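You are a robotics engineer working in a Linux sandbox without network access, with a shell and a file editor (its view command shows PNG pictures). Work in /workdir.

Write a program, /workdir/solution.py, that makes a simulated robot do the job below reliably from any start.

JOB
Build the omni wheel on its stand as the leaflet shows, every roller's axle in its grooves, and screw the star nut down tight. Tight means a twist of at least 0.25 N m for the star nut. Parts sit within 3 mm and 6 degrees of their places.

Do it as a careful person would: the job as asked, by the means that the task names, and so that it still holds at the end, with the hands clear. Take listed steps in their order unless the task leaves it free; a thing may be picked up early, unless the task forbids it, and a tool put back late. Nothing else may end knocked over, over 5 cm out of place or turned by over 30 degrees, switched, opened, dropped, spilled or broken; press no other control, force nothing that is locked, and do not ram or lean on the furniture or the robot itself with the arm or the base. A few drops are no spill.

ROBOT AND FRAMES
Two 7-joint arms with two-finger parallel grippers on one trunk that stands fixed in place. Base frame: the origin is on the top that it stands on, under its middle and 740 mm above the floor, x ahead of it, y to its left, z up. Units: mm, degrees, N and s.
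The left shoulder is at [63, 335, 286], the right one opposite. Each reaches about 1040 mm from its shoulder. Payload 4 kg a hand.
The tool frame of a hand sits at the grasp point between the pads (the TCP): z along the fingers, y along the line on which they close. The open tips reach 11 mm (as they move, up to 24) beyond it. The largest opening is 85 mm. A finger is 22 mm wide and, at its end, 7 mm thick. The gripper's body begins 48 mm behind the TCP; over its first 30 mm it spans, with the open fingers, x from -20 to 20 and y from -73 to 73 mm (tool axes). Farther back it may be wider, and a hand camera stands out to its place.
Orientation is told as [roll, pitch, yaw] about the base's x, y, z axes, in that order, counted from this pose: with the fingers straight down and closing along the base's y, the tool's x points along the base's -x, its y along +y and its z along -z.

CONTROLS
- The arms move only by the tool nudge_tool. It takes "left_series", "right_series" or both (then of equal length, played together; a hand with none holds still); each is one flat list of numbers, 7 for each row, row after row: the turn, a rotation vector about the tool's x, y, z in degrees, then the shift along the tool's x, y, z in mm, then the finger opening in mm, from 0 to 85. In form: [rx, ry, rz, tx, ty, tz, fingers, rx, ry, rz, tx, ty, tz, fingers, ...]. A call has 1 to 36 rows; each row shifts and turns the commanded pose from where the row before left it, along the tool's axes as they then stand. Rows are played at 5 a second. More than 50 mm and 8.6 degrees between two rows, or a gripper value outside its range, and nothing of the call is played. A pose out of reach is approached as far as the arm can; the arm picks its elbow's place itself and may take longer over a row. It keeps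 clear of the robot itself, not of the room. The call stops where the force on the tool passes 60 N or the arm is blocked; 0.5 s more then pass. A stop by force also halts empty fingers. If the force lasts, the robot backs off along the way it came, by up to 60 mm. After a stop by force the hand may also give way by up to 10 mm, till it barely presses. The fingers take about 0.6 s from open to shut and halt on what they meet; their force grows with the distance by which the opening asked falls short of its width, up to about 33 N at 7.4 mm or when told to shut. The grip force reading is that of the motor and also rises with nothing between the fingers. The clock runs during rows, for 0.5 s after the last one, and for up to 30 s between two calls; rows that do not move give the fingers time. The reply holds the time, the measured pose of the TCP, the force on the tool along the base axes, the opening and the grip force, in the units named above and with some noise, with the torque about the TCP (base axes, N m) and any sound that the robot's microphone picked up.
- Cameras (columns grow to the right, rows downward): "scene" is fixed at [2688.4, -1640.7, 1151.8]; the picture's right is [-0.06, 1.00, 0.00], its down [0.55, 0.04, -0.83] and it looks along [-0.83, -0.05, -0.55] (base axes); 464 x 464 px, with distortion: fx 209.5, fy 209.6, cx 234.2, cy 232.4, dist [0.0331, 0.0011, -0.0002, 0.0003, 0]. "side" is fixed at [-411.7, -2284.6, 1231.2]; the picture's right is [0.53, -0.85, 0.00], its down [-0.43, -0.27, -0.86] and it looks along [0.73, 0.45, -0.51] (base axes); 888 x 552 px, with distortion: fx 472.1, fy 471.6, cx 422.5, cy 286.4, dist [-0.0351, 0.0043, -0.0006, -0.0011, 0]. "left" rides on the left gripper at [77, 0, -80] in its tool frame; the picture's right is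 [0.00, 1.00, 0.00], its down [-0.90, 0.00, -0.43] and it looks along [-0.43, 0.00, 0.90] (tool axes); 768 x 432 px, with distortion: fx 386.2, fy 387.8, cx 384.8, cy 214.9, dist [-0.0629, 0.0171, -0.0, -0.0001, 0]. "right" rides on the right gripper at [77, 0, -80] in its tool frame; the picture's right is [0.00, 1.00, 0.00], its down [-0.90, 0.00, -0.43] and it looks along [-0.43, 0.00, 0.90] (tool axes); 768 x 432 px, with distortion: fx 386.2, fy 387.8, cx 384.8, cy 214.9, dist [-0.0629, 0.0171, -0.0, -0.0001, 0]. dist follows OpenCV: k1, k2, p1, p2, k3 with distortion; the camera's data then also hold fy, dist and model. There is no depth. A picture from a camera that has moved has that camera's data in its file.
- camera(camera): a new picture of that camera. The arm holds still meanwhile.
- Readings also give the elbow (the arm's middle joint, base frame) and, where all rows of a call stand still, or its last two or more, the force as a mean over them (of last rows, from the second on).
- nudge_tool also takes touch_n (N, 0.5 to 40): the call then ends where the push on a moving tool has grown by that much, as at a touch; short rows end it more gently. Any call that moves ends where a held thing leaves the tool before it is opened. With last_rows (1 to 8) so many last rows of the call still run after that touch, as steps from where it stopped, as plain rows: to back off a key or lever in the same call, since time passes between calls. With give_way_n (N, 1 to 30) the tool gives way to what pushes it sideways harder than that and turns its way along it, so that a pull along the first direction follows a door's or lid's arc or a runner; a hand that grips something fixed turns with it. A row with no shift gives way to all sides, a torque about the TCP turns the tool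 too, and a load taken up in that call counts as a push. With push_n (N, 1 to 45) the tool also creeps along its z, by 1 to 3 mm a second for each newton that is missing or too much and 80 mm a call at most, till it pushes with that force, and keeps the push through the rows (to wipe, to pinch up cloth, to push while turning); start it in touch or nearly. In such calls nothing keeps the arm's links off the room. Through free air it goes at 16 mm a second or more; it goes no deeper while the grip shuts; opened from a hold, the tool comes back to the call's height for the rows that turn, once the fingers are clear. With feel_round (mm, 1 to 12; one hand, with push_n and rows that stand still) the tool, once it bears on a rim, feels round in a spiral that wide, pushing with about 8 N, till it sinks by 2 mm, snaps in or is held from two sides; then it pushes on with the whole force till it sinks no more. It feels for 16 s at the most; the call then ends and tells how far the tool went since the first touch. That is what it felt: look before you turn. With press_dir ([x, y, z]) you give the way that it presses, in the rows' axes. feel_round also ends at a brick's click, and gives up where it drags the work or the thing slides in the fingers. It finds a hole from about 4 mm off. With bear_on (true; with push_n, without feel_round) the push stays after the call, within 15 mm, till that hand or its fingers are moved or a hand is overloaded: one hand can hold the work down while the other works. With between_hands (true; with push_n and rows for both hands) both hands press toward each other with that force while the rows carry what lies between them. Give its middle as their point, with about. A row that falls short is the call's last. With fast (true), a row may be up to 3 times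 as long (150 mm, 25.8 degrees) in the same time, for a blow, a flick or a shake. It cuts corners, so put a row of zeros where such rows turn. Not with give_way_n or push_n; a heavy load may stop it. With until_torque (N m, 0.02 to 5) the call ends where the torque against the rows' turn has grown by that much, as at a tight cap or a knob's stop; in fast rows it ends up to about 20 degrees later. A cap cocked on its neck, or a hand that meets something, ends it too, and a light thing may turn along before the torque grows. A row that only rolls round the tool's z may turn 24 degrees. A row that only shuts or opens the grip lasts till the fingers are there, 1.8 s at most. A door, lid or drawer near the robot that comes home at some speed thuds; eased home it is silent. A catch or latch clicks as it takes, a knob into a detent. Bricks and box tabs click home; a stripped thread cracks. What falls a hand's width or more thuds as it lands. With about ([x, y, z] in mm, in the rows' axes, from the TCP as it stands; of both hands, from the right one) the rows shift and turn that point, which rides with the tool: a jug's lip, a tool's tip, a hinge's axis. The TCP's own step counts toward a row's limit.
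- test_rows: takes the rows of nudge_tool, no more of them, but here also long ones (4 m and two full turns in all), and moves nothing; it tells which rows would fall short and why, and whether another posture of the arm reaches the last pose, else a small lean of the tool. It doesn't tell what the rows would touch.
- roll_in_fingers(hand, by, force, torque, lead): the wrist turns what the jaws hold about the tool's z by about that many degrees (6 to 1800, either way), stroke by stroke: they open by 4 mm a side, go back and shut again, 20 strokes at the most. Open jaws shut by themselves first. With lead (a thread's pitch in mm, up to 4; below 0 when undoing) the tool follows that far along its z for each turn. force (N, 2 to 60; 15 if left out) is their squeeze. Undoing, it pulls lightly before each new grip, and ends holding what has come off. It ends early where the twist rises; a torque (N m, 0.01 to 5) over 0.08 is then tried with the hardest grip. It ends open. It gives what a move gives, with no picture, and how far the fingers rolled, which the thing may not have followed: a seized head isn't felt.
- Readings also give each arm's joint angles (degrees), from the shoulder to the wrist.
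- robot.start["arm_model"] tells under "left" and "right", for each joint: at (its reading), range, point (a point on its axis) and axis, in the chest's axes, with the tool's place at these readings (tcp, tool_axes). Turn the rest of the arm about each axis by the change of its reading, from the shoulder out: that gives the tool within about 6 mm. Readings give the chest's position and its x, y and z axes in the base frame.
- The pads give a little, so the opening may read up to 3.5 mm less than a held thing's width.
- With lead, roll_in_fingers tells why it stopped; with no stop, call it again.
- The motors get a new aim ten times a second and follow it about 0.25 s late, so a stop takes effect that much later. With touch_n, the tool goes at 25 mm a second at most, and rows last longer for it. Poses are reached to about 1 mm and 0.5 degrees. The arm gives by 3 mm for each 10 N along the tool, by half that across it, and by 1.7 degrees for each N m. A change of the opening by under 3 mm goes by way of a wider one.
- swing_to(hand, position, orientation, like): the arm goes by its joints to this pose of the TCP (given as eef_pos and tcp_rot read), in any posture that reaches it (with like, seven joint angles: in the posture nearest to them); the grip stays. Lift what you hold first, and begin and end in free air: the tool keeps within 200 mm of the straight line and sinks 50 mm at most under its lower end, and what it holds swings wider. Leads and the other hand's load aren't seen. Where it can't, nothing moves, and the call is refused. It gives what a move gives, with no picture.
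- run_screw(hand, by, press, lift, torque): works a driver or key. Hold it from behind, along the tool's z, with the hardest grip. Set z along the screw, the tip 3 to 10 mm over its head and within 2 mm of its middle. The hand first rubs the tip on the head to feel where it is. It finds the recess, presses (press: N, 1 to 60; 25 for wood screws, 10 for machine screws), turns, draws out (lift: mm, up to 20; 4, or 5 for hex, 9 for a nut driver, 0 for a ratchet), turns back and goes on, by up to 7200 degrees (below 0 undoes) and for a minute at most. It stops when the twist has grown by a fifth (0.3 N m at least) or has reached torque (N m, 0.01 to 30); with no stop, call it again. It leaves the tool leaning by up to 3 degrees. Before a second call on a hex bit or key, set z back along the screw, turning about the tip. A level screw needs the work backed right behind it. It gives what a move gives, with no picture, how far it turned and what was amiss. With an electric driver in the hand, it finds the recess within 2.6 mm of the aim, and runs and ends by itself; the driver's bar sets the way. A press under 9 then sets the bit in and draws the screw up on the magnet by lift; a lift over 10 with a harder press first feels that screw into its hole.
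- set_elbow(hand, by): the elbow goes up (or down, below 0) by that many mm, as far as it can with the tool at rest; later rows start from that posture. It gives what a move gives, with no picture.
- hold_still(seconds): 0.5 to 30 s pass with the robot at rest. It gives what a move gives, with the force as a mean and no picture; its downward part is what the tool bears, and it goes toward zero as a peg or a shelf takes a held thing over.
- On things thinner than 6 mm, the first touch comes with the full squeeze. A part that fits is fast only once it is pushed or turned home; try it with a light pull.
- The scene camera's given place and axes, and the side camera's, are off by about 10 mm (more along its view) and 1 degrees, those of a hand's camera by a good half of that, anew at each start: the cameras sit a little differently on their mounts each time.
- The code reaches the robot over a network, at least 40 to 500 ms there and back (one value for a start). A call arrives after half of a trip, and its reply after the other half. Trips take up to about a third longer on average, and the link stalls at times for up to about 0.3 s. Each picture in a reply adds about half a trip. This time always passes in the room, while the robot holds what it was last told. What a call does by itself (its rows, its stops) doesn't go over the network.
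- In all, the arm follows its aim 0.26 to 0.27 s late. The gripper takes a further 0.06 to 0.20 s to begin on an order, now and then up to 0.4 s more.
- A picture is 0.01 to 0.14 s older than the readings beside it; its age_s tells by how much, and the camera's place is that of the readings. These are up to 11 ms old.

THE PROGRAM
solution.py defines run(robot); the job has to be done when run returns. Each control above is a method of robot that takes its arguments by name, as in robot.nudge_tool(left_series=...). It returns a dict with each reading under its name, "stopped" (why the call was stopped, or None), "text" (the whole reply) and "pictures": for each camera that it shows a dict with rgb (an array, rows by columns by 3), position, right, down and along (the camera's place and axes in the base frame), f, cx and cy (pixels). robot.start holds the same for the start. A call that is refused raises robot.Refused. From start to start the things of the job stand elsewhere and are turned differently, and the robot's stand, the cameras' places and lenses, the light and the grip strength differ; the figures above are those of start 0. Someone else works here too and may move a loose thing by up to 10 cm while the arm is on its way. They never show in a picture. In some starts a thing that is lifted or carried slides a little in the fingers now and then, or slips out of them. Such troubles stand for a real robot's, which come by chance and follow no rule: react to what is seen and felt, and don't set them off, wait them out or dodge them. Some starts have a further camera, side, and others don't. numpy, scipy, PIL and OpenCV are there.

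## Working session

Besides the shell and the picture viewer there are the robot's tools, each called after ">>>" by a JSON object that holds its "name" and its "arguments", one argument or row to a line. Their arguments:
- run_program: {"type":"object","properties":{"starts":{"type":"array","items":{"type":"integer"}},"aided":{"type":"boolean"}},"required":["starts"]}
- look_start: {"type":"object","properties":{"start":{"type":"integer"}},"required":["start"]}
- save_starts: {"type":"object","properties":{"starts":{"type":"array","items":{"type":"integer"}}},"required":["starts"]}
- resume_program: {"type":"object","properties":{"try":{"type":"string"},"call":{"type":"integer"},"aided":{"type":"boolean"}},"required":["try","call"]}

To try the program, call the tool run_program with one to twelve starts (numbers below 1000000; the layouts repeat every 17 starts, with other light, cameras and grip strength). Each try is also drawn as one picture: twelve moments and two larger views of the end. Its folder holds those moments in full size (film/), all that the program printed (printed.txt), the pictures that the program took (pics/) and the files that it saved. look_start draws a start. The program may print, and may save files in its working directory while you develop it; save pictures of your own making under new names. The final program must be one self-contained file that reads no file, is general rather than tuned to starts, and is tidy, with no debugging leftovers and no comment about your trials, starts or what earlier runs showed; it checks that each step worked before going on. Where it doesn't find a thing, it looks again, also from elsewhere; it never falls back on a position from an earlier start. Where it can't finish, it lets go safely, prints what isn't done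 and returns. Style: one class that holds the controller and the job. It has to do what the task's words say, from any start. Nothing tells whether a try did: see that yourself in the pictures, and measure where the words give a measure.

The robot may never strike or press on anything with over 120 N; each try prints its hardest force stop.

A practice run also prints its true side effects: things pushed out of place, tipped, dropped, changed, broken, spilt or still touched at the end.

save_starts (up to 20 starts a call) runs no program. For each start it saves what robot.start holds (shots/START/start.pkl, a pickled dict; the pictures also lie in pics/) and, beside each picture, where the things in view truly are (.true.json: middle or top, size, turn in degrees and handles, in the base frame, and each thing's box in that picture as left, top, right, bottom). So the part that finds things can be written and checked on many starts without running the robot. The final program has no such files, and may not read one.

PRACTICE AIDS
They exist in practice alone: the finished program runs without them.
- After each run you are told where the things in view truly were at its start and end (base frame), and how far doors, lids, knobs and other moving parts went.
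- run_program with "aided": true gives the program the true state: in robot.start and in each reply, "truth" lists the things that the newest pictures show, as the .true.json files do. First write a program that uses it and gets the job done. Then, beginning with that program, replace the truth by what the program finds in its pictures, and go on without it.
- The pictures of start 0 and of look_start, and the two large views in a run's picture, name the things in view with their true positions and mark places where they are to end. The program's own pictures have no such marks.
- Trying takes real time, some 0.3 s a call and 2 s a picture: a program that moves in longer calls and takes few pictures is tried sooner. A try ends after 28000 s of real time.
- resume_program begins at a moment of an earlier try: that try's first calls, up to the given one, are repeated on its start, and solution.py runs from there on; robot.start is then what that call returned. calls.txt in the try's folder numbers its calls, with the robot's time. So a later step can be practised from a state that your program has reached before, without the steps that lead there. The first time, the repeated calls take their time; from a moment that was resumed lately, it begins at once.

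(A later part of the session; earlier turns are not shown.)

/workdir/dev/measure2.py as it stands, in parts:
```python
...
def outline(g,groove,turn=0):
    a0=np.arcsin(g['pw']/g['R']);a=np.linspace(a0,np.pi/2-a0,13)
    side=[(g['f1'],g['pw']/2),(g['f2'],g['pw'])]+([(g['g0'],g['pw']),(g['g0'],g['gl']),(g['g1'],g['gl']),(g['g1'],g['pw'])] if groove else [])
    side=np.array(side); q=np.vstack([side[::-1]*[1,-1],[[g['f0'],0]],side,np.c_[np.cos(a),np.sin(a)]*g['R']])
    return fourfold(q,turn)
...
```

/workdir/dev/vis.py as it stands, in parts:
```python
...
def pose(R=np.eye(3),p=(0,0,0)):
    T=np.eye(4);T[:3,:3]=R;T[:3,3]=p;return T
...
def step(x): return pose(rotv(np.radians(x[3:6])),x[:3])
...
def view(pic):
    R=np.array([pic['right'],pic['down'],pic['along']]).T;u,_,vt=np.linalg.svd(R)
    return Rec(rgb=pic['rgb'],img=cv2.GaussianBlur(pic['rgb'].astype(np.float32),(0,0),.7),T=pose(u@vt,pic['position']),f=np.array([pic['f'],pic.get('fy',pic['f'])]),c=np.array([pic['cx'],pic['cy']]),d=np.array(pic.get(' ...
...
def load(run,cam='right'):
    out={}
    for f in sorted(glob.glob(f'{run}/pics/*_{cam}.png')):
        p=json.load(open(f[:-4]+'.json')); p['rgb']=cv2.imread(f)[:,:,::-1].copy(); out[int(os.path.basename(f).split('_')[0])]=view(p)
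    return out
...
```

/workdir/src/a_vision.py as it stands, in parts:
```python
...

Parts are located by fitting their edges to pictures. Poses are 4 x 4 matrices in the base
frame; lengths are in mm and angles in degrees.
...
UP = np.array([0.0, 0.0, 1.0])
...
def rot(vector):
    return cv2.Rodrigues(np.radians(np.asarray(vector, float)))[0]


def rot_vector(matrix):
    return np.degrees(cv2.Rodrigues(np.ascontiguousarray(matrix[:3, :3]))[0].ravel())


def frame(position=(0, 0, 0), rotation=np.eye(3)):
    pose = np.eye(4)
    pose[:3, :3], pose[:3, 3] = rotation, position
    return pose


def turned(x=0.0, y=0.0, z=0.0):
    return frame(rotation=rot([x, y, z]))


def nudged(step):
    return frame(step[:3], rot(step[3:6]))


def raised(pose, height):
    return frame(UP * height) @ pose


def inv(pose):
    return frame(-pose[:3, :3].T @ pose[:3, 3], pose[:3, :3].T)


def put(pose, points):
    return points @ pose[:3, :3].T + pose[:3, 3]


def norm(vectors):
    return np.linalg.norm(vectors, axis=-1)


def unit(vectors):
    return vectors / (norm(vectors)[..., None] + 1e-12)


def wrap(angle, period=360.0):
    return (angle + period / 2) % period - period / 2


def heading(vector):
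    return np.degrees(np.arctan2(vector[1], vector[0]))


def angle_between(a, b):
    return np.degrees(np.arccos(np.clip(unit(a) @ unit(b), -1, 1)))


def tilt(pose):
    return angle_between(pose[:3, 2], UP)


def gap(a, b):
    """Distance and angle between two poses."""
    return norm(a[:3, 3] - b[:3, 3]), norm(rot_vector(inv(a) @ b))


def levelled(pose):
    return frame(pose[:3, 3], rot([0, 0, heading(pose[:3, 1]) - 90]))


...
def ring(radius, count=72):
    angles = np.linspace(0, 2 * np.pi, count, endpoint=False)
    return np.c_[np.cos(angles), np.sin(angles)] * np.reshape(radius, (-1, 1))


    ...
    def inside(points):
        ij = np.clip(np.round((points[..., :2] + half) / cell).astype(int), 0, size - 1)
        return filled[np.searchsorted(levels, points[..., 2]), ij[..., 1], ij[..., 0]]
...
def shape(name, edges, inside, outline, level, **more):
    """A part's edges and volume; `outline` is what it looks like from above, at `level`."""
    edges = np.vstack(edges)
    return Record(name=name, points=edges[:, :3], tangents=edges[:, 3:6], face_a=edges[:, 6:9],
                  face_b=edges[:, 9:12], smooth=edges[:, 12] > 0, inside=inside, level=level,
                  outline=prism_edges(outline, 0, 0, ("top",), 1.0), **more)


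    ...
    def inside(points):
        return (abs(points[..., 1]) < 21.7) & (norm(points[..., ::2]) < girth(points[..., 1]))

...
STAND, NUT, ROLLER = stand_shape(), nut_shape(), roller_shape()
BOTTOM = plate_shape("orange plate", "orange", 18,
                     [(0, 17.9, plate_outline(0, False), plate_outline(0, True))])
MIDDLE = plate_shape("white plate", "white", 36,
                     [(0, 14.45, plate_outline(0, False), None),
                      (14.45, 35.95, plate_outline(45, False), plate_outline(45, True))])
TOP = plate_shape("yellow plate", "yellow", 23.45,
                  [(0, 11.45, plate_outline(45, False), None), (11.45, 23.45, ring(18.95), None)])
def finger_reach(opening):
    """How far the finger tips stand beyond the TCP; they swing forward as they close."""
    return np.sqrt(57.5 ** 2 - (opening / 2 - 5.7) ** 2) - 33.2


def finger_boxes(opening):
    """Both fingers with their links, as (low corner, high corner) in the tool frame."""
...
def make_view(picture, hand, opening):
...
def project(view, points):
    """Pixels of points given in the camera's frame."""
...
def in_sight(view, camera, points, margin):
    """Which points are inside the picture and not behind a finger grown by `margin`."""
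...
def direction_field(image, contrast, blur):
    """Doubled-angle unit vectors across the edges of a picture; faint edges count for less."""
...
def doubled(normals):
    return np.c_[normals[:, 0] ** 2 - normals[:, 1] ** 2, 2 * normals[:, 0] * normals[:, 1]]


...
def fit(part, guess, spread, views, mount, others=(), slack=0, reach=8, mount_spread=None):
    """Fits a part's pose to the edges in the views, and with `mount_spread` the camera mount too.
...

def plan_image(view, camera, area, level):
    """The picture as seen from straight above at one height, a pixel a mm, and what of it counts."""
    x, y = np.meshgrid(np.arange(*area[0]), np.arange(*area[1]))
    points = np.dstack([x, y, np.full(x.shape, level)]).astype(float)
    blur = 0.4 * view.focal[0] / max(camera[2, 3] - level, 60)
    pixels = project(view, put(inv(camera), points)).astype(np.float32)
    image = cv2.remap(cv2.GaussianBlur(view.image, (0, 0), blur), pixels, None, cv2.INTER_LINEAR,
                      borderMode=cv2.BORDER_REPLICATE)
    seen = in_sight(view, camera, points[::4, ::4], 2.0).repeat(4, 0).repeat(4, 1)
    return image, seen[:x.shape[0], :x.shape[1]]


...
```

View /workdir/view/a.png

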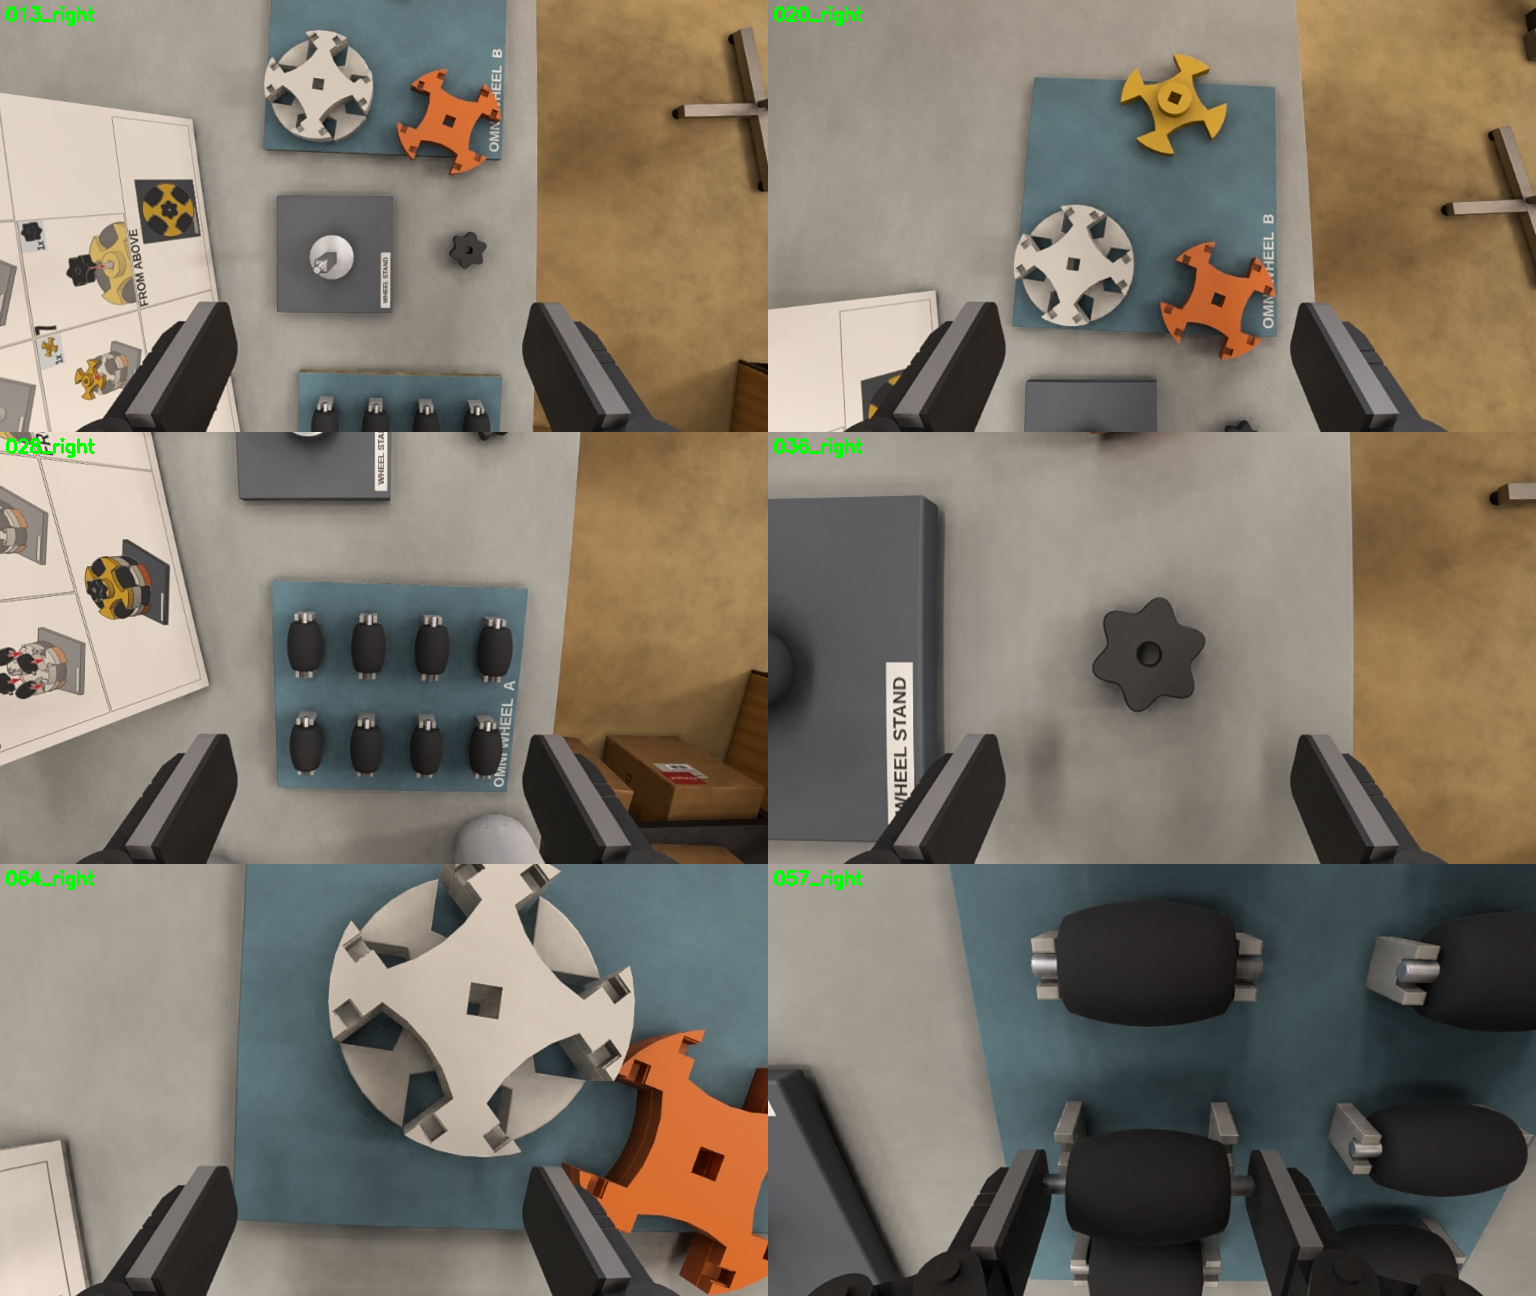

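```bash
cd /workdir; cat > dev/t2.py <<'E'
import pickle,json,numpy as np,glob
np.set_printoptions(precision=1,suppress=True,linewidth=170)
for s in (0,7):
    st=pickle.load(open(f'shots/{s}/start.pkl','rb')); m=st['arm_model']['right']
    print(np.array(m['point']).tolist(),m['tcp'],m['range'],st['chest position'],st['chest axes'])
for s in range(17):
    T={}
    st=pickle.load(open(f'shots/{s}/start.pkl','rb'))
    for f in glob.glob(f'shots/{s}/pics/*.true.json'):
        for t in json.load(open(f))['things']:
            T[(t['name'],tuple(t['centre']))]=t
    T=list(T.values()); g=lambda n:[t for t in T if t['name']==n]
    stand=np.array(g('wheel stand')[0]['centre'][:2]); L=g('omni wheel leaflet')[0]
    a=np.radians(L['yaw']); n=np.array([-np.sin(a),np.cos(a)]); d=abs((np.array(L['centre'][:2])-stand)@n)
    S=np.array([60,-335]); 
    print(s,'stand',stand,g('wheel stand')[0]['yaw'],'leaf yaw',L['yaw'],'ridge dist',round(d),'| plates',[(round(np.linalg.norm(np.array(t['centre'][:2])-S)),t['size'][2],t['tilt']) for t in g('wheel plate')],'nut',[(round(np.linalg.norm(np.array(t['centre'][:2])-S)),t['tilt']) for t in g('star nut')],'rollers',min([round(np.linalg.norm(np.array(t['centre'][:2])-S)) for t in g('rubber roller')]+[999]), 'R',np.array(st['right_eef_pos']).round(),'L',np.array(st['left_eef_pos']).round())
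E
python3 dev/t2.py
```

```text
[[60.0, -330.0, -128.3], [59.3, -335.3, 0.0], [144.6, -352.1, 191.7], [234.7, -358.0, 381.9], [388.1, -495.3, 348.9], [464.1, -567.4, 332.9], [464.3, -567.3, 165.4]] [464.4, -567.3, 23.4] [[-175.0, 175.0], [-126.0, 126.0], [-175.0, 175.0], [2.0, 145.0], [-175.0, 175.0], [-117.0, 117.0], [-175.0, 175.0]] [0.1, 0.0, 285.9] [[1.0, 0.0, 0.0], [0.0, 1.0, 0.0], [0.0, 0.0, 1.0]]
[[60.0, -330.0, -128.3], [62.3, -334.9, 0.0], [115.1, -317.3, 203.0], [168.3, -288.6, 404.6], [347.2, -393.6, 383.0], [436.5, -449.6, 372.8], [436.9, -449.5, 205.3]] [437.0, -449.6, 63.3] [[-175.0, 175.0], [-126.0, 126.0], [-175.0, 175.0], [2.0, 145.0], [-175.0, 175.0], [-117.0, 117.0], [-175.0, 175.0]] [0.1, 0.1, 285.9] [[1.0, 0.0, 0.0], [0.0, 1.0, 0.0], [0.0, 0.0, 1.0]]
0 stand [ 510. -138.] 0.0 leaf yaw 9.0 ridge dist 249 | plates [(610, 18.0, 0), (677, 36.0, 0), (835, 24.0, 0)] nut [(457, 0)] rollers 142 R [ 464. -567.  309.] L [543.  -6. 318.]
1 stand [513. -94.] -164.0 leaf yaw 5.0 ridge dist 224 | plates [(433, 18.0, 0), (620, 36.0, 0), (836, 24.0, 0)] nut [(711, 26)] rollers 143 R [ 487. -458.  346.] L [543.  18. 333.]
2 stand [ 523. -105.] 3.0 leaf yaw -14.0 ridge dist 231 | plates [(434, 18.0, 0), (660, 36.0, 0), (805, 24.0, 0)] nut [(583, 0)] rollers 145 R [ 418. -494.  269.] L [542. -31. 330.]
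3 stand [ 493. -291.] -162.0 leaf yaw 4.0 ridge dist 381 | plates [(622, 18.0, 0), (627, 36.0, 0), (795, 24.0, 0)] nut [(844, 0)] rollers 161 R [ 411. -497.  332.] L [536. -86. 272.]
4 stand [ 491. -139.] 0.0 leaf yaw -10.0 ridge dist 242 | plates [(617, 18.0, 0), (712, 36.0, 0), (919, 24.0, 0)] nut [(915, 11)] rollers 157 R [ 497. -545.  299.] L [458.  36. 255.]
5 stand [ 511. -254.] 163.0 leaf yaw 2.0 ridge dist 339 | plates [(629, 18.0, 0), (679, 36.0, 0), (842, 24.0, 0)] nut [(819, 0)] rollers 160 R [ 437. -448.  309.] L [543.  29. 331.]
6 stand [ 498. -121.] 164.0 leaf yaw 18.0 ridge dist 251 | plates [(689, 18.0, 0), (694, 36.0, 0), (866, 24.0, 0)] nut [(486, 0)] rollers 156 R [ 478. -550.  249.] L [376. -16. 356.]
7 stand [491. -84.] 176.0 leaf yaw 9.0 ridge dist 233 | plates [(446, 18.0, 0), (731, 36.0, 0), (646, 24.0, 0)] nut [(824, 0)] rollers 150 R [ 437. -450.  349.] L [458.  46. 250.]
8 stand [499. -92.] 98.0 leaf yaw 3.0 ridge dist 230 | plates [(551, 18.0, 8), (728, 36.0, 0), (898, 24.0, 0)] nut [(691, 0)] rollers 155 R [ 410. -434.  296.] L [543. -12. 298.]
9 stand [515. -91.] -73.0 leaf yaw 1.0 ridge dist 241 | plates [(651, 18.0, 0), (684, 36.0, 0), (851, 24.0, 9)] nut [(914, 11)] rollers 153 R [ 429. -457.  251.] L [538.  76. 341.]
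10 stand [ 508. -276.] 147.0 leaf yaw 3.0 ridge dist 422 | plates [(648, 18.0, 0), (679, 36.0, 0), (888, 24.0, 9)] nut [(775, 0)] rollers 140 R [ 392. -545.  342.] L [540. -61. 308.]
11 stand [ 502. -115.] 138.0 leaf yaw -10.0 ridge dist 246 | plates [(678, 18.0, 0), (688, 36.0, 0), (864, 24.0, 0)] nut [(522, 0)] rollers 130 R [ 433. -420.  346.] L [543.   5. 323.]
12 stand [ 486. -283.] -8.0 leaf yaw 5.0 ridge dist 436 | plates [(614, 18.0, 0), (510, 36.0, 0), (810, 24.0, 0)] nut [(807, 0)] rollers 163 R [ 467. -508.  294.] L [376.   0. 271.]
13 stand [ 506. -213.] -71.0 leaf yaw 15.0 ridge dist 370 | plates [(681, 18.0, 0), (666, 36.0, 0), (870, 24.0, 9)] nut [(842, 0)] rollers 158 R [ 461. -443.  314.] L [376.   5. 354.]
14 stand [ 501. -209.] 120.0 leaf yaw 10.0 ridge dist 330 | plates [(660, 18.0, 0), (667, 36.0, 0), (854, 24.0, 0)] nut [(859, 0)] rollers 149 R [ 497. -438.  345.] L [543.  13. 283.]
15 stand [ 510. -138.] 0.0 leaf yaw -4.0 ridge dist 233 | plates [(632, 18.0, 0), (669, 36.0, 0), (847, 24.0, 0)] nut [(477, 0)] rollers 142 R [ 414. -471.  316.] L [376.   4. 250.]
16 stand [ 517. -185.] 162.0 leaf yaw -3.0 ridge dist 307 | plates [(661, 18.0, 0), (683, 36.0, 0), (856, 24.0, 0)] nut [(778, 0)] rollers 187 R [ 456. -430.  259.] L [540. -62. 285.]
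```

```bash
cd /workdir; python3 - <<'E'
import re
s=open('src/a_vision.py').read()
a=s.index('def plan_image'); 
s=s[:a]+'''def plan_image(view, camera, area, level, cell):
    """The picture as seen from straight above at one height, and which of its pixels count."""
    x, y = np.meshgrid(np.arange(*area[0], cell), np.arange(*area[1], cell))
    points = np.dstack([x, y, np.full(x.shape, level)]).astype(float)
    blur = 0.4 * cell * view.focal[0] / max(camera[2, 3] - level, 60)
    pixels = project(view, put(inv(camera), points)).astype(np.float32)
    image = cv2.remap(cv2.GaussianBlur(view.image, (0, 0), blur), pixels, None, cv2.INTER_LINEAR,
                      borderMode=cv2.BORDER_REPLICATE)
    seen = in_sight(view, camera, points[::4, ::4], 2.0).repeat(4, 0).repeat(4, 1)
    return image, seen[:x.shape[0], :x.shape[1]], points


def bench_colour(view, area):
    """The bench top's colour, taken from the greyest pixels of a wide view."""
    image, seen, _ = plan_image(view, view.pose, area, 0, 4)
    pixels = image[seen] + 1
    greyness = pixels.min(1) / pixels.max(1)
    return np.median(pixels[greyness >= np.median(greyness)], axis=0)


def has_colour(image, colour, bench):
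    """Pixels of a part's colour, judged against the colour of the grey bench top."""
    red, green, blue = np.moveaxis((image + 1) / bench, -1, 0)
    most, least = np.maximum(np.maximum(red, green), blue), np.minimum(np.minimum(red, green), blue)
    return {"orange": (red > 1.6 * green) & (red > 2 * blue),
            "yellow": (green > 1.6 * blue) & (red < 1.65 * green) & (red > green),
            "white": (least > 0.75) & (least > 0.75 * most),
            "grey": (most < 0.85) & (least > 0.7 * most),
            "black": (most < 0.55) & (blue < 1.35 * red + 0.02)}[colour]


def colour_share(part, pose, view, camera, bench):
    """How much of the middle of a part at `pose` shows the part's colour."""
    flat = np.vstack([ring(part.core * share, 24) for share in (0.5, 0.7, 0.9)])
    points = put(pose, np.c_[flat, np.full(len(flat), part.level)])
    points = points[in_sight(view, camera, points, 1.0)]
    columns, rows = np.round(project(view, put(inv(camera), points))).astype(int).T
    return has_colour(view.image[rows, columns], part.colour, bench).sum() / max(len(points), 20)


def spot(part, view, camera, area, base, bench, count):
    """Likely poses, best first, of a part that lies about level with its origin at height `base`."""
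    cell = 2 if part.radius > 40 else 1
    image, seen, points = plan_image(view, camera, area, base + part.level, cell)
    coloured = (has_colour(image, part.colour, bench) & seen).astype(np.float32)
    coloured = cv2.blur(coloured, (int(1.6 * part.core / cell),) * 2) > 0.55
    if not coloured.any():
        return []
    half = int(part.radius / cell) + 2
    crop = tuple(slice(max(i.min() - half, 0), i.max() + half) for i in np.nonzero(coloured))
    field = (direction_field(image, 3.0, 1.0) * seen[..., None])[crop]
    best, best_turn = np.full(field.shape[:2], -1.0), np.zeros(field.shape[:2])
    for turn in np.arange(0, part.period, min(6, 240 / part.radius)):
        spin = rot([0, 0, turn])
        at = np.round(part.outline[:, :3] @ spin.T / cell).astype(int) + half
        kernel = np.zeros((2 * half + 1, 2 * half + 1, 2), np.float32)
        np.add.at(kernel, (at[:, 1], at[:, 0]), doubled(part.outline[:, 6:9] @ spin.T) / len(at))
        score = sum(cv2.filter2D(field[..., k], -1, kernel[..., k], borderType=cv2.BORDER_CONSTANT)
                    for k in range(2))
        best_turn[score > best] = turn
        best = np.maximum(best, score)
    best[~coloured[crop]] = -1
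    poses = []
    while len(poses) < count and best.max() > 0.12:
        at = np.unravel_index(best.argmax(), best.shape)
        poses.append(frame([*points[crop][at][:2], base], rot([0, 0, best_turn[at]])))
        cv2.circle(best, (int(at[1]), int(at[0])), 2 * min(part.core, 20) // cell, -1, -1)
    return poses
'''
open('src/a_vision.py','w').write(s)
E
cat > dev/t1.py <<'E'
import sys,time,json,glob,os; sys.path.insert(0,'/workdir/src')
from a_vision import *
np.set_printoptions(precision=1,suppress=True,linewidth=160)
CAM=frame([77,0,-80],np.array([[0,1,0],[-.9028,0,-.43],[-.43,0,.9028]]).T)
def loadv(run,n,opening=85):
    f=f'{run}/pics/{n:03d}_right.png'; p=json.load(open(f[:-4]+'.json')); p['rgb']=cv2.imread(f)[:,:,::-1]
    v=make_view(p,None,opening); v.hand=v.pose@inv(CAM); return v
if __name__=='__main__':
  A=((100,1080),(-440,80))
  for run,ns,mount in (('runs/004_start0',(13,20,28),nudged([.28,-2.44,4.37,-.436,.468,-.173])),('runs/003_start7',(10,13,17,20),nudged([1.19,-1.55,17,-.354,-.218,-.513]))):
   bench=bench_colour(loadv(run,ns[0]),A); print('bench',bench)
   for n in ns:
    v=loadv(run,n); cam=v.pose@mount; print(n,'cam',cam[:3,3],bench_colour(v,A))
    t=time.time()
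    for part,base in ((STAND,0),(BOTTOM,5),(MIDDLE,5),(TOP,5),(NUT,5),(ROLLER,28)):
        c=spot(part,v,cam,A,base,bench,9 if part is ROLLER else 2)
        for g in c:
            r=fit(part,g,[5,5,8,4,4,5] if part is not ROLLER else [5,5,6,2,.01,5],[v],mount,reach=4)
            if r.support>.5: print('  ',part.name,r.pose[:3,3],tilt(r.pose).round(1),round(r.support,2),round(colour_share(part,r.pose,v,cam,bench),2))
    print('   time',round(time.time()-t,2))
E
python3 dev/t1.py
```

```text
bench [153.  146.9 137.1]
13 cam [ 560.6 -195.6  475.5] [153.  146.9 137.1]
   stand [ 509.7 -138.     2.4] 0.4 0.94 0.93
   orange plate [ 666.6 -272.     9.6] 0.4 0.89 1.0
   white plate [ 703.4 -122.1    9. ] 0.5 0.87 1.0
   star nut [ 516.2 -296.4   12.1] 8.1 0.96 1.0
   star nut [ 627.  -254.9    1.8] 5.4 0.58 0.81
   roller [ 622.4 -253.8   38.8] 0.2 0.87 0.68
   roller [ 513.9 -295.8   13.5] 2.5 0.78 1.0
   roller [ 318.4 -127.8   23.7] 0.7 0.75 0.81
   roller [581.1  56.8  19.4] 0.6 0.64 0.38
   roller [ 309.7 -309.2   23.4] 1.3 0.67 0.94
   roller [ 317.6 -188.4   25.3] 1.1 0.76 0.83
   roller [ 309.9 -247.8   20.6] 0.7 0.73 0.93
   roller [ 673.9 -155.7   35.9] 2.3 0.6 0.28
   time 5.2
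20 cam [ 696.5 -199.4  440.1] [159.6 150.4 138.3]
   orange plate [ 666.4 -272.3   10.1] 0.5 0.93 1.0
   white plate [ 703.2 -122.6   10.2] 0.1 0.93 1.0
   yellow plate [ 888.  -227.4    8.8] 0.1 0.91 1.0
   star nut [ 626.3 -254.6   12.3] 2.6 0.51 0.85
   roller [ 623.9 -257.    21.1] 0.0 0.8 0.89
   roller [ 682.8 -229.    38.7] 1.7 0.78 0.57
   roller [ 739.9 -149.6   19.2] 0.6 0.52 0.42
   roller [ 849.4 -255.5   18. ] 1.6 0.52 0.58
   time 4.3
28 cam [ 378.  -199.1  385.2] [156.  150.1 140.3]
   stand [ 497.8 -134.   -11. ] 2.9 0.74 1.0
   roller [ 303.7 -187.6   27.9] 1.0 0.95 1.0
   roller [ 302.3 -247.7   27.8] 0.8 0.95 1.0
   roller [ 197.4 -124.1   24.7] 1.0 0.68 1.0
   roller [ 199.4 -185.3   30.4] 0.3 0.68 1.0
   roller [ 305.1 -127.4   27.7] 2.0 0.81 1.0
   roller [ 301.2 -307.3   29.3] 0.6 0.95 1.0
   roller [ 197.5 -245.1   29. ] 0.7 0.71 1.0
   roller [ 193.2 -306.9   24.3] 1.5 0.69 1.0
   roller [ 220.9 -127.4   28.9] 0.6 0.53 0.78
   time 3.78
bench [125.5 122.1 120.1]
10 cam [ 503.3 -311.   198.5] [125.5 122.1 120.1]
   orange plate [ 505.3 -312.3   -0.6] 0.1 0.94 1.0
   time 1.79
13 cam [ 503.3 -309.4  153.3] [110.1 106.8 105. ]
   orange plate [ 505.1 -312.2   -0.5] 0.1 0.96 1.0
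   time 1.79
17 cam [ 504.9 -309.5  160. ] [125.4 121.9 119.8]
   orange plate [ 505.1 -312.3   -0.5] 0.1 0.99 1.0
   time 1.1
20 cam [ 502.6 -308.5  159.9] [120.2 116.7 114.7]
   orange plate [ 505.1 -312.    -0.3] 0.1 0.99 1.0
   time 1.14
```

```bash
cd /workdir; python3 - <<'E'
s=open('src/a_vision.py').read()
s=s.replace('''"black": (most < 0.55) & (blue < 1.35 * red + 0.02)}[colour]''','''"black": (most < 0.55) & (blue < 1.35 * red + 0.02) & (red < 1.5 * blue + 0.02)}[colour]''')
open('src/a_vision.py','w').write(s)
E
cat > src/b_robot.py <<'E'


# ---------------------------------------------------------------- the hand

FINGERS_DOWN = np.diag([1.0, -1.0, -1.0])
HAND_BOXES = np.array([((-20, -73, -78), (20, 73, -48)), ((-60, -45, -125), (45, 45, -78)),
                       ((-45, -45, -310), (45, 45, -125)), ((45, -45, -110), (100, 45, -68))], float)


def hand_axes(azimuth, lean):
    """The tool's axes with its camera side towards `azimuth` and its fingers leaning that way."""
    return rot([0, 0, azimuth]) @ rot([0, -lean, 0]) @ FINGERS_DOWN


def backed(pose, distance):
    return pose @ frame([0, 0, -distance])


def lean_and_spin(pose):
    """Splits a tool's orientation into a spin about the vertical and the least lean after it."""
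    lean = unit(np.cross(-UP, pose[:3, 2])) * angle_between(-UP, pose[:3, 2])
    return lean, heading(rot(-lean) @ pose[:3, 0])


def hand_points(opening, margin):
    """Points spread through the hand grown by `margin`, closest together in the fingers."""
    clouds = []
    for boxes, spacing in ((finger_boxes(opening), 6), (HAND_BOXES, 11)):
        for low, high in boxes:
            axes = [np.linspace(a - margin, b + margin, int((b - a) / spacing) + 2)
                    for a, b in zip(low, high)]
            clouds.append(np.stack(np.meshgrid(*axes), -1).reshape(-1, 3))
    return np.vstack(clouds)


# Per part: the width between the pads, the opening to come with, the heights between which the
# pads may lie, and the azimuths and leans of the hand to choose from.
GRIPS = {
    BOTTOM.name: Record(width=58, opening=74, low=3, high=18, azimuths=range(0, 360, 90),
                        leans=(30, 35, 40)),
    MIDDLE.name: Record(width=58, opening=74, low=19, high=36, azimuths=range(45, 360, 90),
                        leans=(0, 10, 20, 30, 40)),
    TOP.name: Record(width=38, opening=56, low=13.5, high=23.5, azimuths=range(0, 360, 30),
                     leans=(0, 15, 25, 35, 40, 45, 50)),
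    NUT.name: Record(width=39.6, opening=58, low=5, high=19, azimuths=range(0, 360, 60),
                     leans=(0, 15, 25, 35, 40, 45, 50)),
    ROLLER.name: Record(width=62, opening=76, azimuths=(0, 180), leans=(0, 10, 20, 30, 40, 45, 50)),
}


def grip_pose(part, azimuth, lean):
    """The tool's pose in the frame of the part that it grips."""
    grip, axes, slope = GRIPS[part.name], hand_axes(azimuth, lean), np.radians(lean)
    if part is ROLLER:
        tips = 5 * axes[:, 2]
    else:
        tips = rot([0, 0, azimuth]) @ [(grip.high - grip.low) * np.tan(slope) / 2, 0,
                                       grip.low + 11 * np.sin(slope)]
    return frame(tips - finger_reach(grip.width) * axes[:, 2], axes)


# ---------------------------------------------------------------- the job

WORK_AREA = ((100, 1080), (-440, 80))
SURVEY = ((560, -200), (760, -200), (260, -200))
TRAVEL_HEIGHT = 215
STAND_OFF = 85
COLLAR_TOP, POST_TOP, STUD_TOP = 41.1, 117.8, 138.0
AXLE_RADIUS, AXLE_DEPTH = 46.2, 4.2


class Unfinished(Exception):
    """A step of the job could not be done."""


class WheelBuilder:
    def __init__(self, robot):
        self.robot, self.reading = robot, robot.start
        self.opening = {"left": 85.0, "right": 85.0}
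        arm = robot.start["arm_model"]["right"]
        shoulder, elbow, wrist = np.array(arm["point"])[[1, 3, 5]]
        self.shoulder = shoulder + robot.start["chest position"]
        self.links = norm(np.array([elbow - shoulder, wrist - elbow, arm["tcp"] - wrist]))
        self.camera_on_hand = inv(self.hand()) @ make_view(robot.start["pictures"]["right"], None, 0).pose
        self.mount = np.eye(4)
        self.bench = self.stand = self.held = None
        self.loose, self.built = [], []

    # ------------------------------------------------------------ moving

    def hand(self, side="right"):
        roll, pitch, yaw = self.reading[f"{side}_tcp_rot"]
        axes = rot([0, 0, yaw]) @ rot([0, pitch, 0]) @ rot([roll, 0, 0]) @ np.diag([-1.0, 1.0, -1.0])
        return frame(self.reading[f"{side}_eef_pos"], axes)

    def width(self):
        return self.reading["right_grip_width"]

    def posture(self, pose):
        """Stretch, forward bend, whole bend and roll of the right wrist, with the elbow up."""
        upper, fore, hand = self.links
        line = pose[:3, 3] - hand * pose[:3, 2] - self.shoulder
        stretch, across = norm(line), unit(np.cross(UP, line))
        along = min((stretch ** 2 + upper ** 2 - fore ** 2) / (2 * stretch), upper)
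        elbow = along * unit(line) + np.sqrt(upper ** 2 - along ** 2) * np.cross(unit(line), across)
        forearm = unit(line - elbow)
        hinge = np.cross(forearm, pose[:3, 2])
        return Record(stretch=stretch, forward=heading([forearm @ pose[:3, 2], hinge @ across]),
                      bend=angle_between(forearm, pose[:3, 2]),
                      roll=heading([-hinge @ pose[:3, 1], hinge @ pose[:3, 0]]))

    def strain(self, pose):
        """Grows as a pose nears the limits of the arm or the leaflet's side of the bench."""
        arm = self.posture(pose)
        body = put(pose, np.array([[100, 0, -80], [0, 0, -280]]))
        excess = [(arm.stretch - 690) / 2, (290 - arm.stretch) / 2, 25 - arm.forward, arm.bend - 103,
                  (abs(arm.roll) - 150) / 6, *(body[:, 1] + 50 - 0.36 * body[:, 2]) / 6]
        return (np.maximum(excess, 0) ** 2).sum()

    def route(self, start, goal, roll=None):
        """Poses a row apart; from the wrist's present `roll` it turns the way that stays in range."""
        (lean, spin), (last_lean, last_spin) = lean_and_spin(start), lean_and_spin(goal)
        turn, shift = wrap(last_spin - spin), goal[:3, 3] - start[:3, 3]
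        if roll is not None:
            rolled = roll + turn + wrap(self.posture(goal).roll - roll - turn)
            if abs(rolled) > 185:
                turn -= 360 * np.sign(rolled)
        count = int(max(norm(shift) / 42, np.hypot(turn, norm(last_lean - lean)) / 8)) + 1
        return [frame(start[:3, 3] + s * shift,
                      rot(lean + s * (last_lean - lean)) @ hand_axes(spin + s * turn, 0))
                for s in np.arange(1, count + 1) / count]

    def play(self, path, rest=0, side="right", **options):
        """Plays one row for each pose and then `rest` still ones; tells whether nothing stopped it."""
        poses = [self.hand(side), *path]
        poses += poses[-1:] * rest
        steps = [inv(a) @ b for a, b in zip(poses, poses[1:])]
        rows = [[*rot_vector(step).round(4), *step[:3, 3].round(4), self.opening[side]] for step in steps]
        for first in range(0, len(rows), 36):
            series = np.ravel(rows[first:first + 36]).tolist()
            self.reading = self.robot.nudge_tool(**{f"{side}_series": series}, **options)
            if self.reading["stopped"] or "out of reach" in self.reading["text"]:
                return False
        return True

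    def move(self, goal, rest=2, **options):
        return self.play(self.route(self.hand(), goal), rest, **options)

    def feel(self, goal, force):
        """Creeps towards a pose; tells whether it got there without a touch of that force."""
        return self.move(goal, rest=0, touch_n=force)

    def travel(self, goal):
        """Goes to a pose in free air, crossing above everything on the bench."""
        start = self.hand()
        if gap(start, goal)[0] < 40 and gap(start, goal)[1] < 20:
            self.move(goal, rest=3)
            return
        above_start, above_goal = (raised(p, max(TRAVEL_HEIGHT - p[2, 3], 0)) for p in (start, goal))
        roll = self.reading["right_joint angles"][6]
        roll += wrap(self.posture(above_start).roll - roll)
        if not (self.play(self.route(start, above_start) + self.route(above_start, above_goal, roll), 1)
                and self.move(goal, rest=4, **{})):
            raise Unfinished("the arm did not get to its place")

    def settle(self, goal, tolerance, tries=12):
        """Aims anew until the hand is within `tolerance` along and about the goal's axes."""
        for attempt in range(tries):
            error = inv(self.hand()) @ goal
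            error = np.r_[error[:3, 3], rot_vector(error)]
            if np.all(abs(error) < np.array(tolerance) * (1 + attempt / 15)):
                return True
            self.move(self.hand() @ nudged(error * np.where(abs(error) > 2, 0.9, 0.5)), rest=1)
        return False

    def set_fingers(self, opening):
        self.opening["right"] = float(opening)
        self.play([], rest=3)

    def park_left_arm(self):
        start = self.hand("left")
        high = raised(start, max(420 - start[2, 3], 0))
        aside = frame([450, 330, 440], start[:3, :3])
        self.play(self.route(start, high) + self.route(high, aside), side="left")

    # ------------------------------------------------------------ looking

    def look(self):
        view = make_view(self.robot.camera(camera="right")["pictures"]["right"], None, self.width())
        view.hand = view.pose @ inv(self.camera_on_hand)
        return view

    def gaze(self, point, azimuth, lean, distance):
        """The hand's pose that has `point` in the middle of the picture."""
        pose = frame(rotation=hand_axes(azimuth, lean))
        return frame(point - put(pose @ self.camera_on_hand, UP * distance)) @ pose

    def look_down_at(self, x, y, height=440):
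        """A wide view from whichever side is easiest on the arm."""
        poses = [(self.gaze(np.array([x, y, 0]), azimuth, lean, height), abs(azimuth) / 30 + abs(lean - 25) / 5)
                 for azimuth in (0, 90, -90) for lean in (5, 15, 25, 35, 45)]
        self.travel(min(poses, key=lambda entry: self.strain(entry[0]) + entry[1])[0])
        return self.look()

    def obstacles(self, but=None):
        things = [(STAND, self.stand)] if self.stand is not None else []
        return things + [(item.part, item.pose) for item in self.built + self.loose if item is not but]

    def refit(self, part, guess, view, spread, but=None, slack=12):
        """Fits a part near `guess`; the result is None unless edges and colour bear it out."""
        if part is ROLLER:
            spread = [*spread[:4], 0.01, spread[5]]
        others = [(other, pose) for other, pose in self.obstacles(but)
                  if other is not part or gap(pose, guess)[0] > 25]
        others = [(other, pose) for other, pose in others if norm(pose[:2, 3] - guess[:2, 3]) < 150]
        result = fit(part, guess, spread, [view], self.mount, others, slack, 8 if slack else 4)
        share = colour_share(part, result.pose, view, view.pose @ self.mount, self.bench)
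        return result if result.support > 0.6 and share > 0.7 else None

    def sightings(self, part, view, area=WORK_AREA):
        """Fits of the parts of one kind that a view shows, best first."""
        base, count = {ROLLER.name: (26, 12), STAND.name: (0, 2)}.get(part.name, (5, 3))
        guesses = spot(part, view, view.pose @ self.mount, area, base, self.bench, count)
        fits = [self.refit(part, guess, view, [5, 5, 8, 4, 4, 5], slack=0) for guess in guesses]
        return sorted(filter(None, fits), key=lambda result: -result.support)

    def note(self, part, view, area=WORK_AREA):
        """Adds the parts of one kind in a view to those known to lie loose."""
        for result in self.sightings(part, view, area):
            distance = norm(result.pose[:3, 3] - view.pose[:3, 3])
            worth = result.support - distance / 1000
            centre = put(result.pose, UP * part.level / 2)
            if any(other is not part and other is not STAND and other is not ROLLER
                   and norm(centre[:2] - pose[:2, 3]) < other.radius
                   for other, pose in self.obstacles()) and part.colour == "black":
                continue
            rivals = [item for item in self.loose if item.part is part
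                      and (part is not ROLLER or gap(item.pose, result.pose)[0] < 30)]
            if all(worth > item.worth for item in rivals):
                self.loose = [item for item in self.loose if all(item is not r for r in rivals)]
                self.loose.append(Record(part=part, pose=result.pose, worth=worth, tried=[]))

    def find_stand(self):
        """Finds the stand, and from several views of it the camera's true place on the hand."""
        for x, y in SURVEY * 2:
            views = [self.look_down_at(x, y)]
            if self.bench is None:
                self.bench = bench_colour(views[0], WORK_AREA)
            for result in self.sightings(STAND, views[0])[:1]:
                pose = frame([*result.pose[:2, 3], 0], levelled(result.pose)[:3, :3])
                for azimuth, lean, distance in ((0, 0, 290), (-100, 0, 260), (100, 20, 270), (150, 0, 260)):
                    self.travel(self.gaze(pose[:3, 3] + 40 * UP, azimuth, lean, distance))
                    views.append(self.look())
                    result = fit(STAND, pose, [8, 8, 2, 0.3, 0.3, 3], views, result.mount, slack=16,
                                 mount_spread=[4, 4, 10, 0.7, 0.7, 0.7])
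                    pose = result.pose
                if result.support > 0.6:
                    self.stand, self.mount = pose, result.mount
                    return
        raise Unfinished("the stand was not found")

    def survey(self, parts):
        for x, y in SURVEY:
            view = self.look_down_at(x, y)
            for part in parts:
                self.note(part, view)

    # ------------------------------------------------------------ picking up

    def crowding(self, poses, opening, but=None):
        """Grows as the hand at any of these poses comes near the bench or a known part."""
        cost = 0.0
        for margin, weight in ((0.5, 200), (4, 8)):
            points = np.vstack([put(pose, hand_points(opening, margin)) for pose in poses])
            points = points[points[:, 2] < STUD_TOP]
            cost += weight * (points[:, 2] < 0).any()
            for part, pose in self.obstacles(but):
                near = points[norm(points[:, :2] - pose[:2, 3]) < part.radius + 5]
                cost += weight * part.inside(put(inv(pose), near)).any()
        return cost

    def plan_place(self, part, seat, grip):
        """Of the turns that the part's symmetry allows, the cost and seat easiest for the hand."""
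        seats = [seat @ turned(z=turn) for turn in range(0, 360, part.period)]
        costs = [self.strain(s @ grip) + self.strain(raised(s, STUD_TOP + 15 - s[2, 3]) @ grip)
                 for s in seats]
        return min(costs), seats[int(np.argmin(costs))]

    def plan_grip(self, item, seat):
        """The cost and the grip that suit best both where a part lies and where it goes."""
        part, style, plans = item.part, GRIPS[item.part.name], []
        for azimuth in style.azimuths:
            for lean in style.leans:
                grip = grip_pose(part, azimuth, lean)
                grasp = item.pose @ grip
                cost = lean / 4 + self.strain(grasp) + self.strain(backed(grasp, STAND_OFF))
                cost += 40 * sum(gap(grasp, tried)[1] < 20 for tried in item.tried)
                if seat is not None:
                    cost += self.plan_place(part, seat, grip)[0]
                plans.append((cost, grip))
        plans = sorted(plans, key=lambda plan: plan[0])[:14]
        plans = [(cost + self.crowding([backed(item.pose @ grip, d) for d in (0, 20)], style.opening, item),
                  grip) for cost, grip in plans]
        return min(plans, key=lambda plan: plan[0])

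    def fetch(self, part, seat=None):
        """Picks up a part of this kind, wherever it lies by now."""
        for _ in range(10):
            if not any(item.part is part for item in self.loose):
                self.survey([part])
            plans = [(*self.plan_grip(item, seat), item) for item in self.loose if item.part is part]
            if not plans:
                continue
            _, grip, item = min(plans, key=lambda plan: plan[0])
            self.opening["right"] = GRIPS[part.name].opening
            self.travel(backed(item.pose @ grip, STAND_OFF))
            view = self.look()
            result = self.refit(part, item.pose, view, [6, 6, 6, 5, 5, 6], item, slack=20)
            if result is None:
                self.loose = [other for other in self.loose if other is not item]
                self.note(part, view)
                continue
            moved, item.pose = gap(result.pose, item.pose), result.pose
            if moved[0] < 12 and moved[1] < 10 and self.grasp(item, grip):
                return
        raise Unfinished(f"the {part.name} could not be picked up")

    def grasp(self, item, grip):
        """Takes hold of a part from the stand-off and lifts it; tells whether it is in the hand."""
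        part, grasp = item.part, item.pose @ grip
        item.tried.append(grasp)
        self.move(backed(grasp, 35), rest=1)
        reached = self.feel(backed(grasp, 2), 6)
        if reached:
            self.settle(grasp, [1.0, 1.5, 0.8, 1.5, 1.5, 1.5], tries=5)
            self.set_fingers(0)
        if not reached or abs(self.width() + 1 - GRIPS[part.name].width) > 4:
            self.set_fingers(GRIPS[part.name].opening)
            self.move(backed(grasp, STAND_OFF))
            return False
        held = inv(self.hand()) @ item.pose
        if part is ROLLER:
            held = frame(held[:3, 3] * [1, 0, 1], FINGERS_DOWN)
        self.held = Record(part=part, pose=held)
        self.loose = [other for other in self.loose if other is not item]
        lifted = raised(grasp, 20)
        self.play([raised(grasp, 5), lifted, *self.route(lifted, raised(backed(grasp, STAND_OFF), 20))], 2)
        return self.check_hold(self.look())

    def check_hold(self, view):
        """Measures anew how the held part sits in the fingers; tells whether it is still there."""
        part = self.held.part
        spread = [3, 0.5, 3, 1, 1, 1] if part is ROLLER else [3, 3, 3, 4, 4, 4]
        result = self.refit(part, view.hand @ self.held.pose, view, spread)
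        if result is None or abs(self.width() + 1 - GRIPS[part.name].width) > 4:
            return False
        self.held.pose = inv(view.hand) @ result.pose
        return True

    def let_go(self, opening, distance=STAND_OFF):
        """Opens the fingers and draws the hand back; returns the pose in which the part was left."""
        pose, self.held = self.hand() @ self.held.pose, None
        self.set_fingers(opening)
        self.move(backed(self.hand(), distance), rest=3)
        return pose

    # ------------------------------------------------------------ the steps

    def next_seat(self):
        """Where the next plate or the nut belongs, on top of what is built."""
        plates = [item for item in self.built if item.part is not ROLLER]
        if not plates:
            return raised(self.stand, COLLAR_TOP)
        top = plates[-1]
        turn = wrap(heading(top.pose[:3, 0]) - heading(self.stand[:3, 0]), 90)
        return self.stand @ frame([0, 0, COLLAR_TOP + sum(item.part.height for item in plates)],
                                  rot([0, 0, turn]))

    def add_plate(self, part):
        seat = self.next_seat()
        self.fetch(part, seat)
        _, seat = self.plan_place(part, seat, inv(self.held.pose))
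        square_on = seat @ turned(z=wrap(heading(self.stand[:3, 0]) - heading(seat[:3, 0]), 90))

        def hand_for(pose, height):
            return raised(pose, height - pose[2, 3]) @ inv(self.held.pose)

        self.travel(hand_for(square_on, STUD_TOP + 15))
        self.check_hold(self.look())
        fine = [0.6, 0.6, 0.8, 0.6, 0.6, 0.6]
        self.settle(hand_for(square_on, STUD_TOP + 5), [1, 1, 2, 1, 1, 1])
        self.feel(hand_for(square_on, POST_TOP + 3), 6)
        self.settle(hand_for(square_on, POST_TOP + 2), fine)
        self.look()
        self.feel(hand_for(square_on, POST_TOP - 10), 8)
        self.look()
        self.feel(hand_for(seat, seat[2, 3] + 13), 12)
        self.look()
        self.feel(hand_for(seat, seat[2, 3] - 3), 8)
        self.look()
        self.let_go(GRIPS[part.name].opening)
        result = self.refit(part, seat, self.look(), [1, 1, 4, 2, 2, 3])
        self.built.append(Record(part=part, pose=result.pose))

    def add_roller(self, plate, turn):
        self.fetch(ROLLER)
        level = frame([*self.stand[:2, 3], self.next_seat()[2, 3]], levelled(plate.pose)[:3, :3])
        seat = level @ turned(z=turn) @ frame([AXLE_RADIUS, 0, -AXLE_DEPTH])
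        self.travel(raised(seat, 55) @ inv(self.held.pose))
        view = self.look()
        self.check_hold(view)
        result = self.refit(plate.part, plate.pose, view, [1, 1, 1, 0.5, 0.5, 3], plate)
        plate.pose = result.pose
        level = frame([*plate.pose[:2, 3], self.next_seat()[2, 3]], levelled(plate.pose)[:3, :3])
        seat = level @ turned(z=turn) @ frame([AXLE_RADIUS, 0, -AXLE_DEPTH])
        goal = seat @ inv(self.held.pose)
        goal = raised(goal, level[2, 3] + 2 + finger_reach(62) - goal[2, 3])
        self.settle(raised(goal, 14), [1, 0.8, 2, 1, 1, 1])
        self.feel(goal, 5)
        self.settle(goal, [0.9, 0.45, 1, 1, 1, 0.8])
        self.look()
        self.let_go(70, 70)
        result = self.refit(ROLLER, seat, self.look(), [3, 3, 5, 5, 5, 5])
        self.built.append(Record(part=ROLLER, pose=seat if result is None else result.pose))

    def add_rollers(self, first_turn):
        plate = self.built[-1]
        for turn in range(first_turn, 360, 90):
            self.add_roller(plate, turn)

    def build(self):
        self.park_left_arm()
        self.find_stand()
        self.survey([BOTTOM, MIDDLE, TOP, NUT, ROLLER])
        self.add_plate(BOTTOM)
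        self.add_rollers(0)
        self.add_plate(MIDDLE)
        self.add_rollers(45)
        self.add_plate(TOP)


def run(robot):
    WheelBuilder(robot).build()
E
cat > dev/tail.py <<'E'


# ---- development tail
import pickle, time, traceback, base64, sys
np.set_printoptions(precision=1, suppress=True, linewidth=200)
LOG = []; N = [0]; OUT = open('log.txt', 'w')
def say(*a): print(*a, file=OUT, flush=True)
def P(p): return f"{p[:3,3]} h{heading(p[:3,0]):.1f} t{min(tilt(p),180-tilt(p)):.1f}"
class Spy:
    def __init__(s, r): s.r = r; s.start = r.start; s.Refused = r.Refused
    def __getattr__(s, k):
        f = getattr(s.r, k)
        def g(**kw):
            r = f(**kw); N[0] += 1
            if k != 'camera' and 'right_eef_pos' in r:
                ex = [l for l in r['text'].split('\n') if not l.startswith(('t:', 'left_', 'right_', 'chest'))]
                o = {a: b for a, b in kw.items() if 'series' not in a}
                n = len(kw.get('right_series', kw.get('left_series', []))) // 7
                say(f"  {N[0]} {k[:5]}{n} {o or ''} t{r['t']} {r['right_eef_pos']} {r['right_tcp_rot']} F{r['right_wrist_force']} M{r['right_moment']} w{r['right_grip_width']} q{np.round(r['right_joint angles']).astype(int).tolist()}", r['stopped'] or '', ex or '')
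            else: say(f"  {N[0]} {k}", r['text'][:200] if k != 'camera' else '')
            return r
        return g
_fit = fit
def fit(part, guess, spread, views, mount, others=(), *a, **k):
    r = _fit(part, guess, spread, views, mount, others, *a, **k)
    d = inv(guess) @ r.pose
    if r.support > .45 or a[:1] != (0,): say(f"    fit {part.name} {P(r.pose)} d{d[:3,3]}{rot_vector(d)} s{r.support:.2f}" + (f" mount {r.mount[:3,3]} {rot_vector(r.mount).round(2).tolist()}" if len(views) > 1 else ''))
    LOG.append(dict(n=views[-1].n, part=part.name, guess=guess, pose=r.pose, mount=r.mount, support=r.support, hand=views[-1].hand, opening=views[-1].opening, spread=spread, others=[(o.name, p) for o, p in others], a=a))
    return r
_look = WheelBuilder.look
def look(self):
    v = _look(self); v.n = N[0]; return v
WheelBuilder.look = look
PARTS = {p.name: p for p in (STAND, BOTTOM, MIDDLE, TOP, NUT, ROLLER)}
def freeze(b):
    def f(i): return None if i is None else {**vars(i), 'part': i.part.name}
    return dict(mount=b.mount, bench=b.bench, stand=b.stand, held=f(b.held), loose=[f(i) for i in b.loose], built=[f(i) for i in b.built], opening=dict(b.opening), camera_on_hand=b.camera_on_hand, shoulder=b.shoulder, links=b.links)
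def thaw(robot, s):
    b = WheelBuilder.__new__(WheelBuilder); b.robot = robot; b.reading = robot.start
    def f(i): return None if i is None else Record(**{**i, 'part': PARTS[i['part']]})
    vars(b).update(s); b.held = f(s['held']); b.loose = [f(i) for i in s['loose']]; b.built = [f(i) for i in s['built']]
    return b
STATES = {}
def traced(name):
    f = getattr(WheelBuilder, name)
    def g(self, *a, **k):
        say(f"{name} {[getattr(x, 'name', None) or getattr(getattr(x, 'part', None), 'name', None) or (x if np.isscalar(x) else '') for x in a]} at call {N[0]}")
        STATES[N[0]] = pickle.dumps(freeze(self))
        r = f(self, *a, **k)
        if isinstance(r, (bool, np.bool_)): say(f"{name} -> {r}")
        return r
    setattr(WheelBuilder, name, g)
for _n in dir(WheelBuilder):
    if _n.startswith(('add_', 'find_', 'survey', 'fetch', 'grasp', 'let_go', 'screw', 'insert', 'seat_', 'put_', 'recover', 'lower', 'inspect')): traced(_n)
_run = run
def run(robot):
    t = time.time(); c = time.process_time()
    try:
        if STATE: N[0] = CALL; main(thaw(Spy(robot), pickle.loads(base64.b64decode(STATE))))
        elif main: main(WheelBuilder(Spy(robot)))
        else: _run(Spy(robot))
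    except Exception: print(traceback.format_exc()[-1500:]); say(traceback.format_exc())
    pickle.dump((LOG, STATES), open('log.pkl', 'wb')); print('calls', N[0], 'real', round(time.time() - t), 'cpu', round(time.process_time() - c))
main = STATE = None
E
cat > mk.py <<'E'
"""mk.py final | dev [experiment.py [run call]]"""
import sys,pickle,base64,glob
s=open('src/a_vision.py').read()+open('src/b_robot.py').read()
if sys.argv[1]!='final':
    s+=open('dev/tail.py').read()
    if len(sys.argv)>2: s+=open(sys.argv[2]).read()
    if len(sys.argv)>3:
        f=glob.glob(f'runs/{sys.argv[3]}*/**/log.pkl',recursive=True)[0]; c=int(sys.argv[4])
        s+=f"\nCALL={c}\nSTATE={base64.b64encode(pickle.load(open(f,'rb'))[1][c])!r}\n"
compile(s,'solution.py','exec'); open('solution.py','w').write(s)
E
cat > dev/e1.py <<'E'
def main(b):
    b.park_left_arm(); b.find_stand(); b.survey([BOTTOM, MIDDLE, TOP, NUT, ROLLER])
    for i in b.loose: print(i.part.name,P(i.pose),round(i.worth,2))
    b.add_plate(BOTTOM); b.add_rollers(0)
E
python3 mk.py dev dev/e1.py; head -8 runs/007_start0/calls.txt | cut -c1-150
```

```text
1 1.6 s nudge_tool
2 4.2 s nudge_tool
3 7.5 s nudge_tool
4 12.7 s nudge_tool
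5 13.9 s nudge_tool
6 15.0 s nudge_tool
7 16.2 s nudge_tool
8 17.4 s nudge_tool
```

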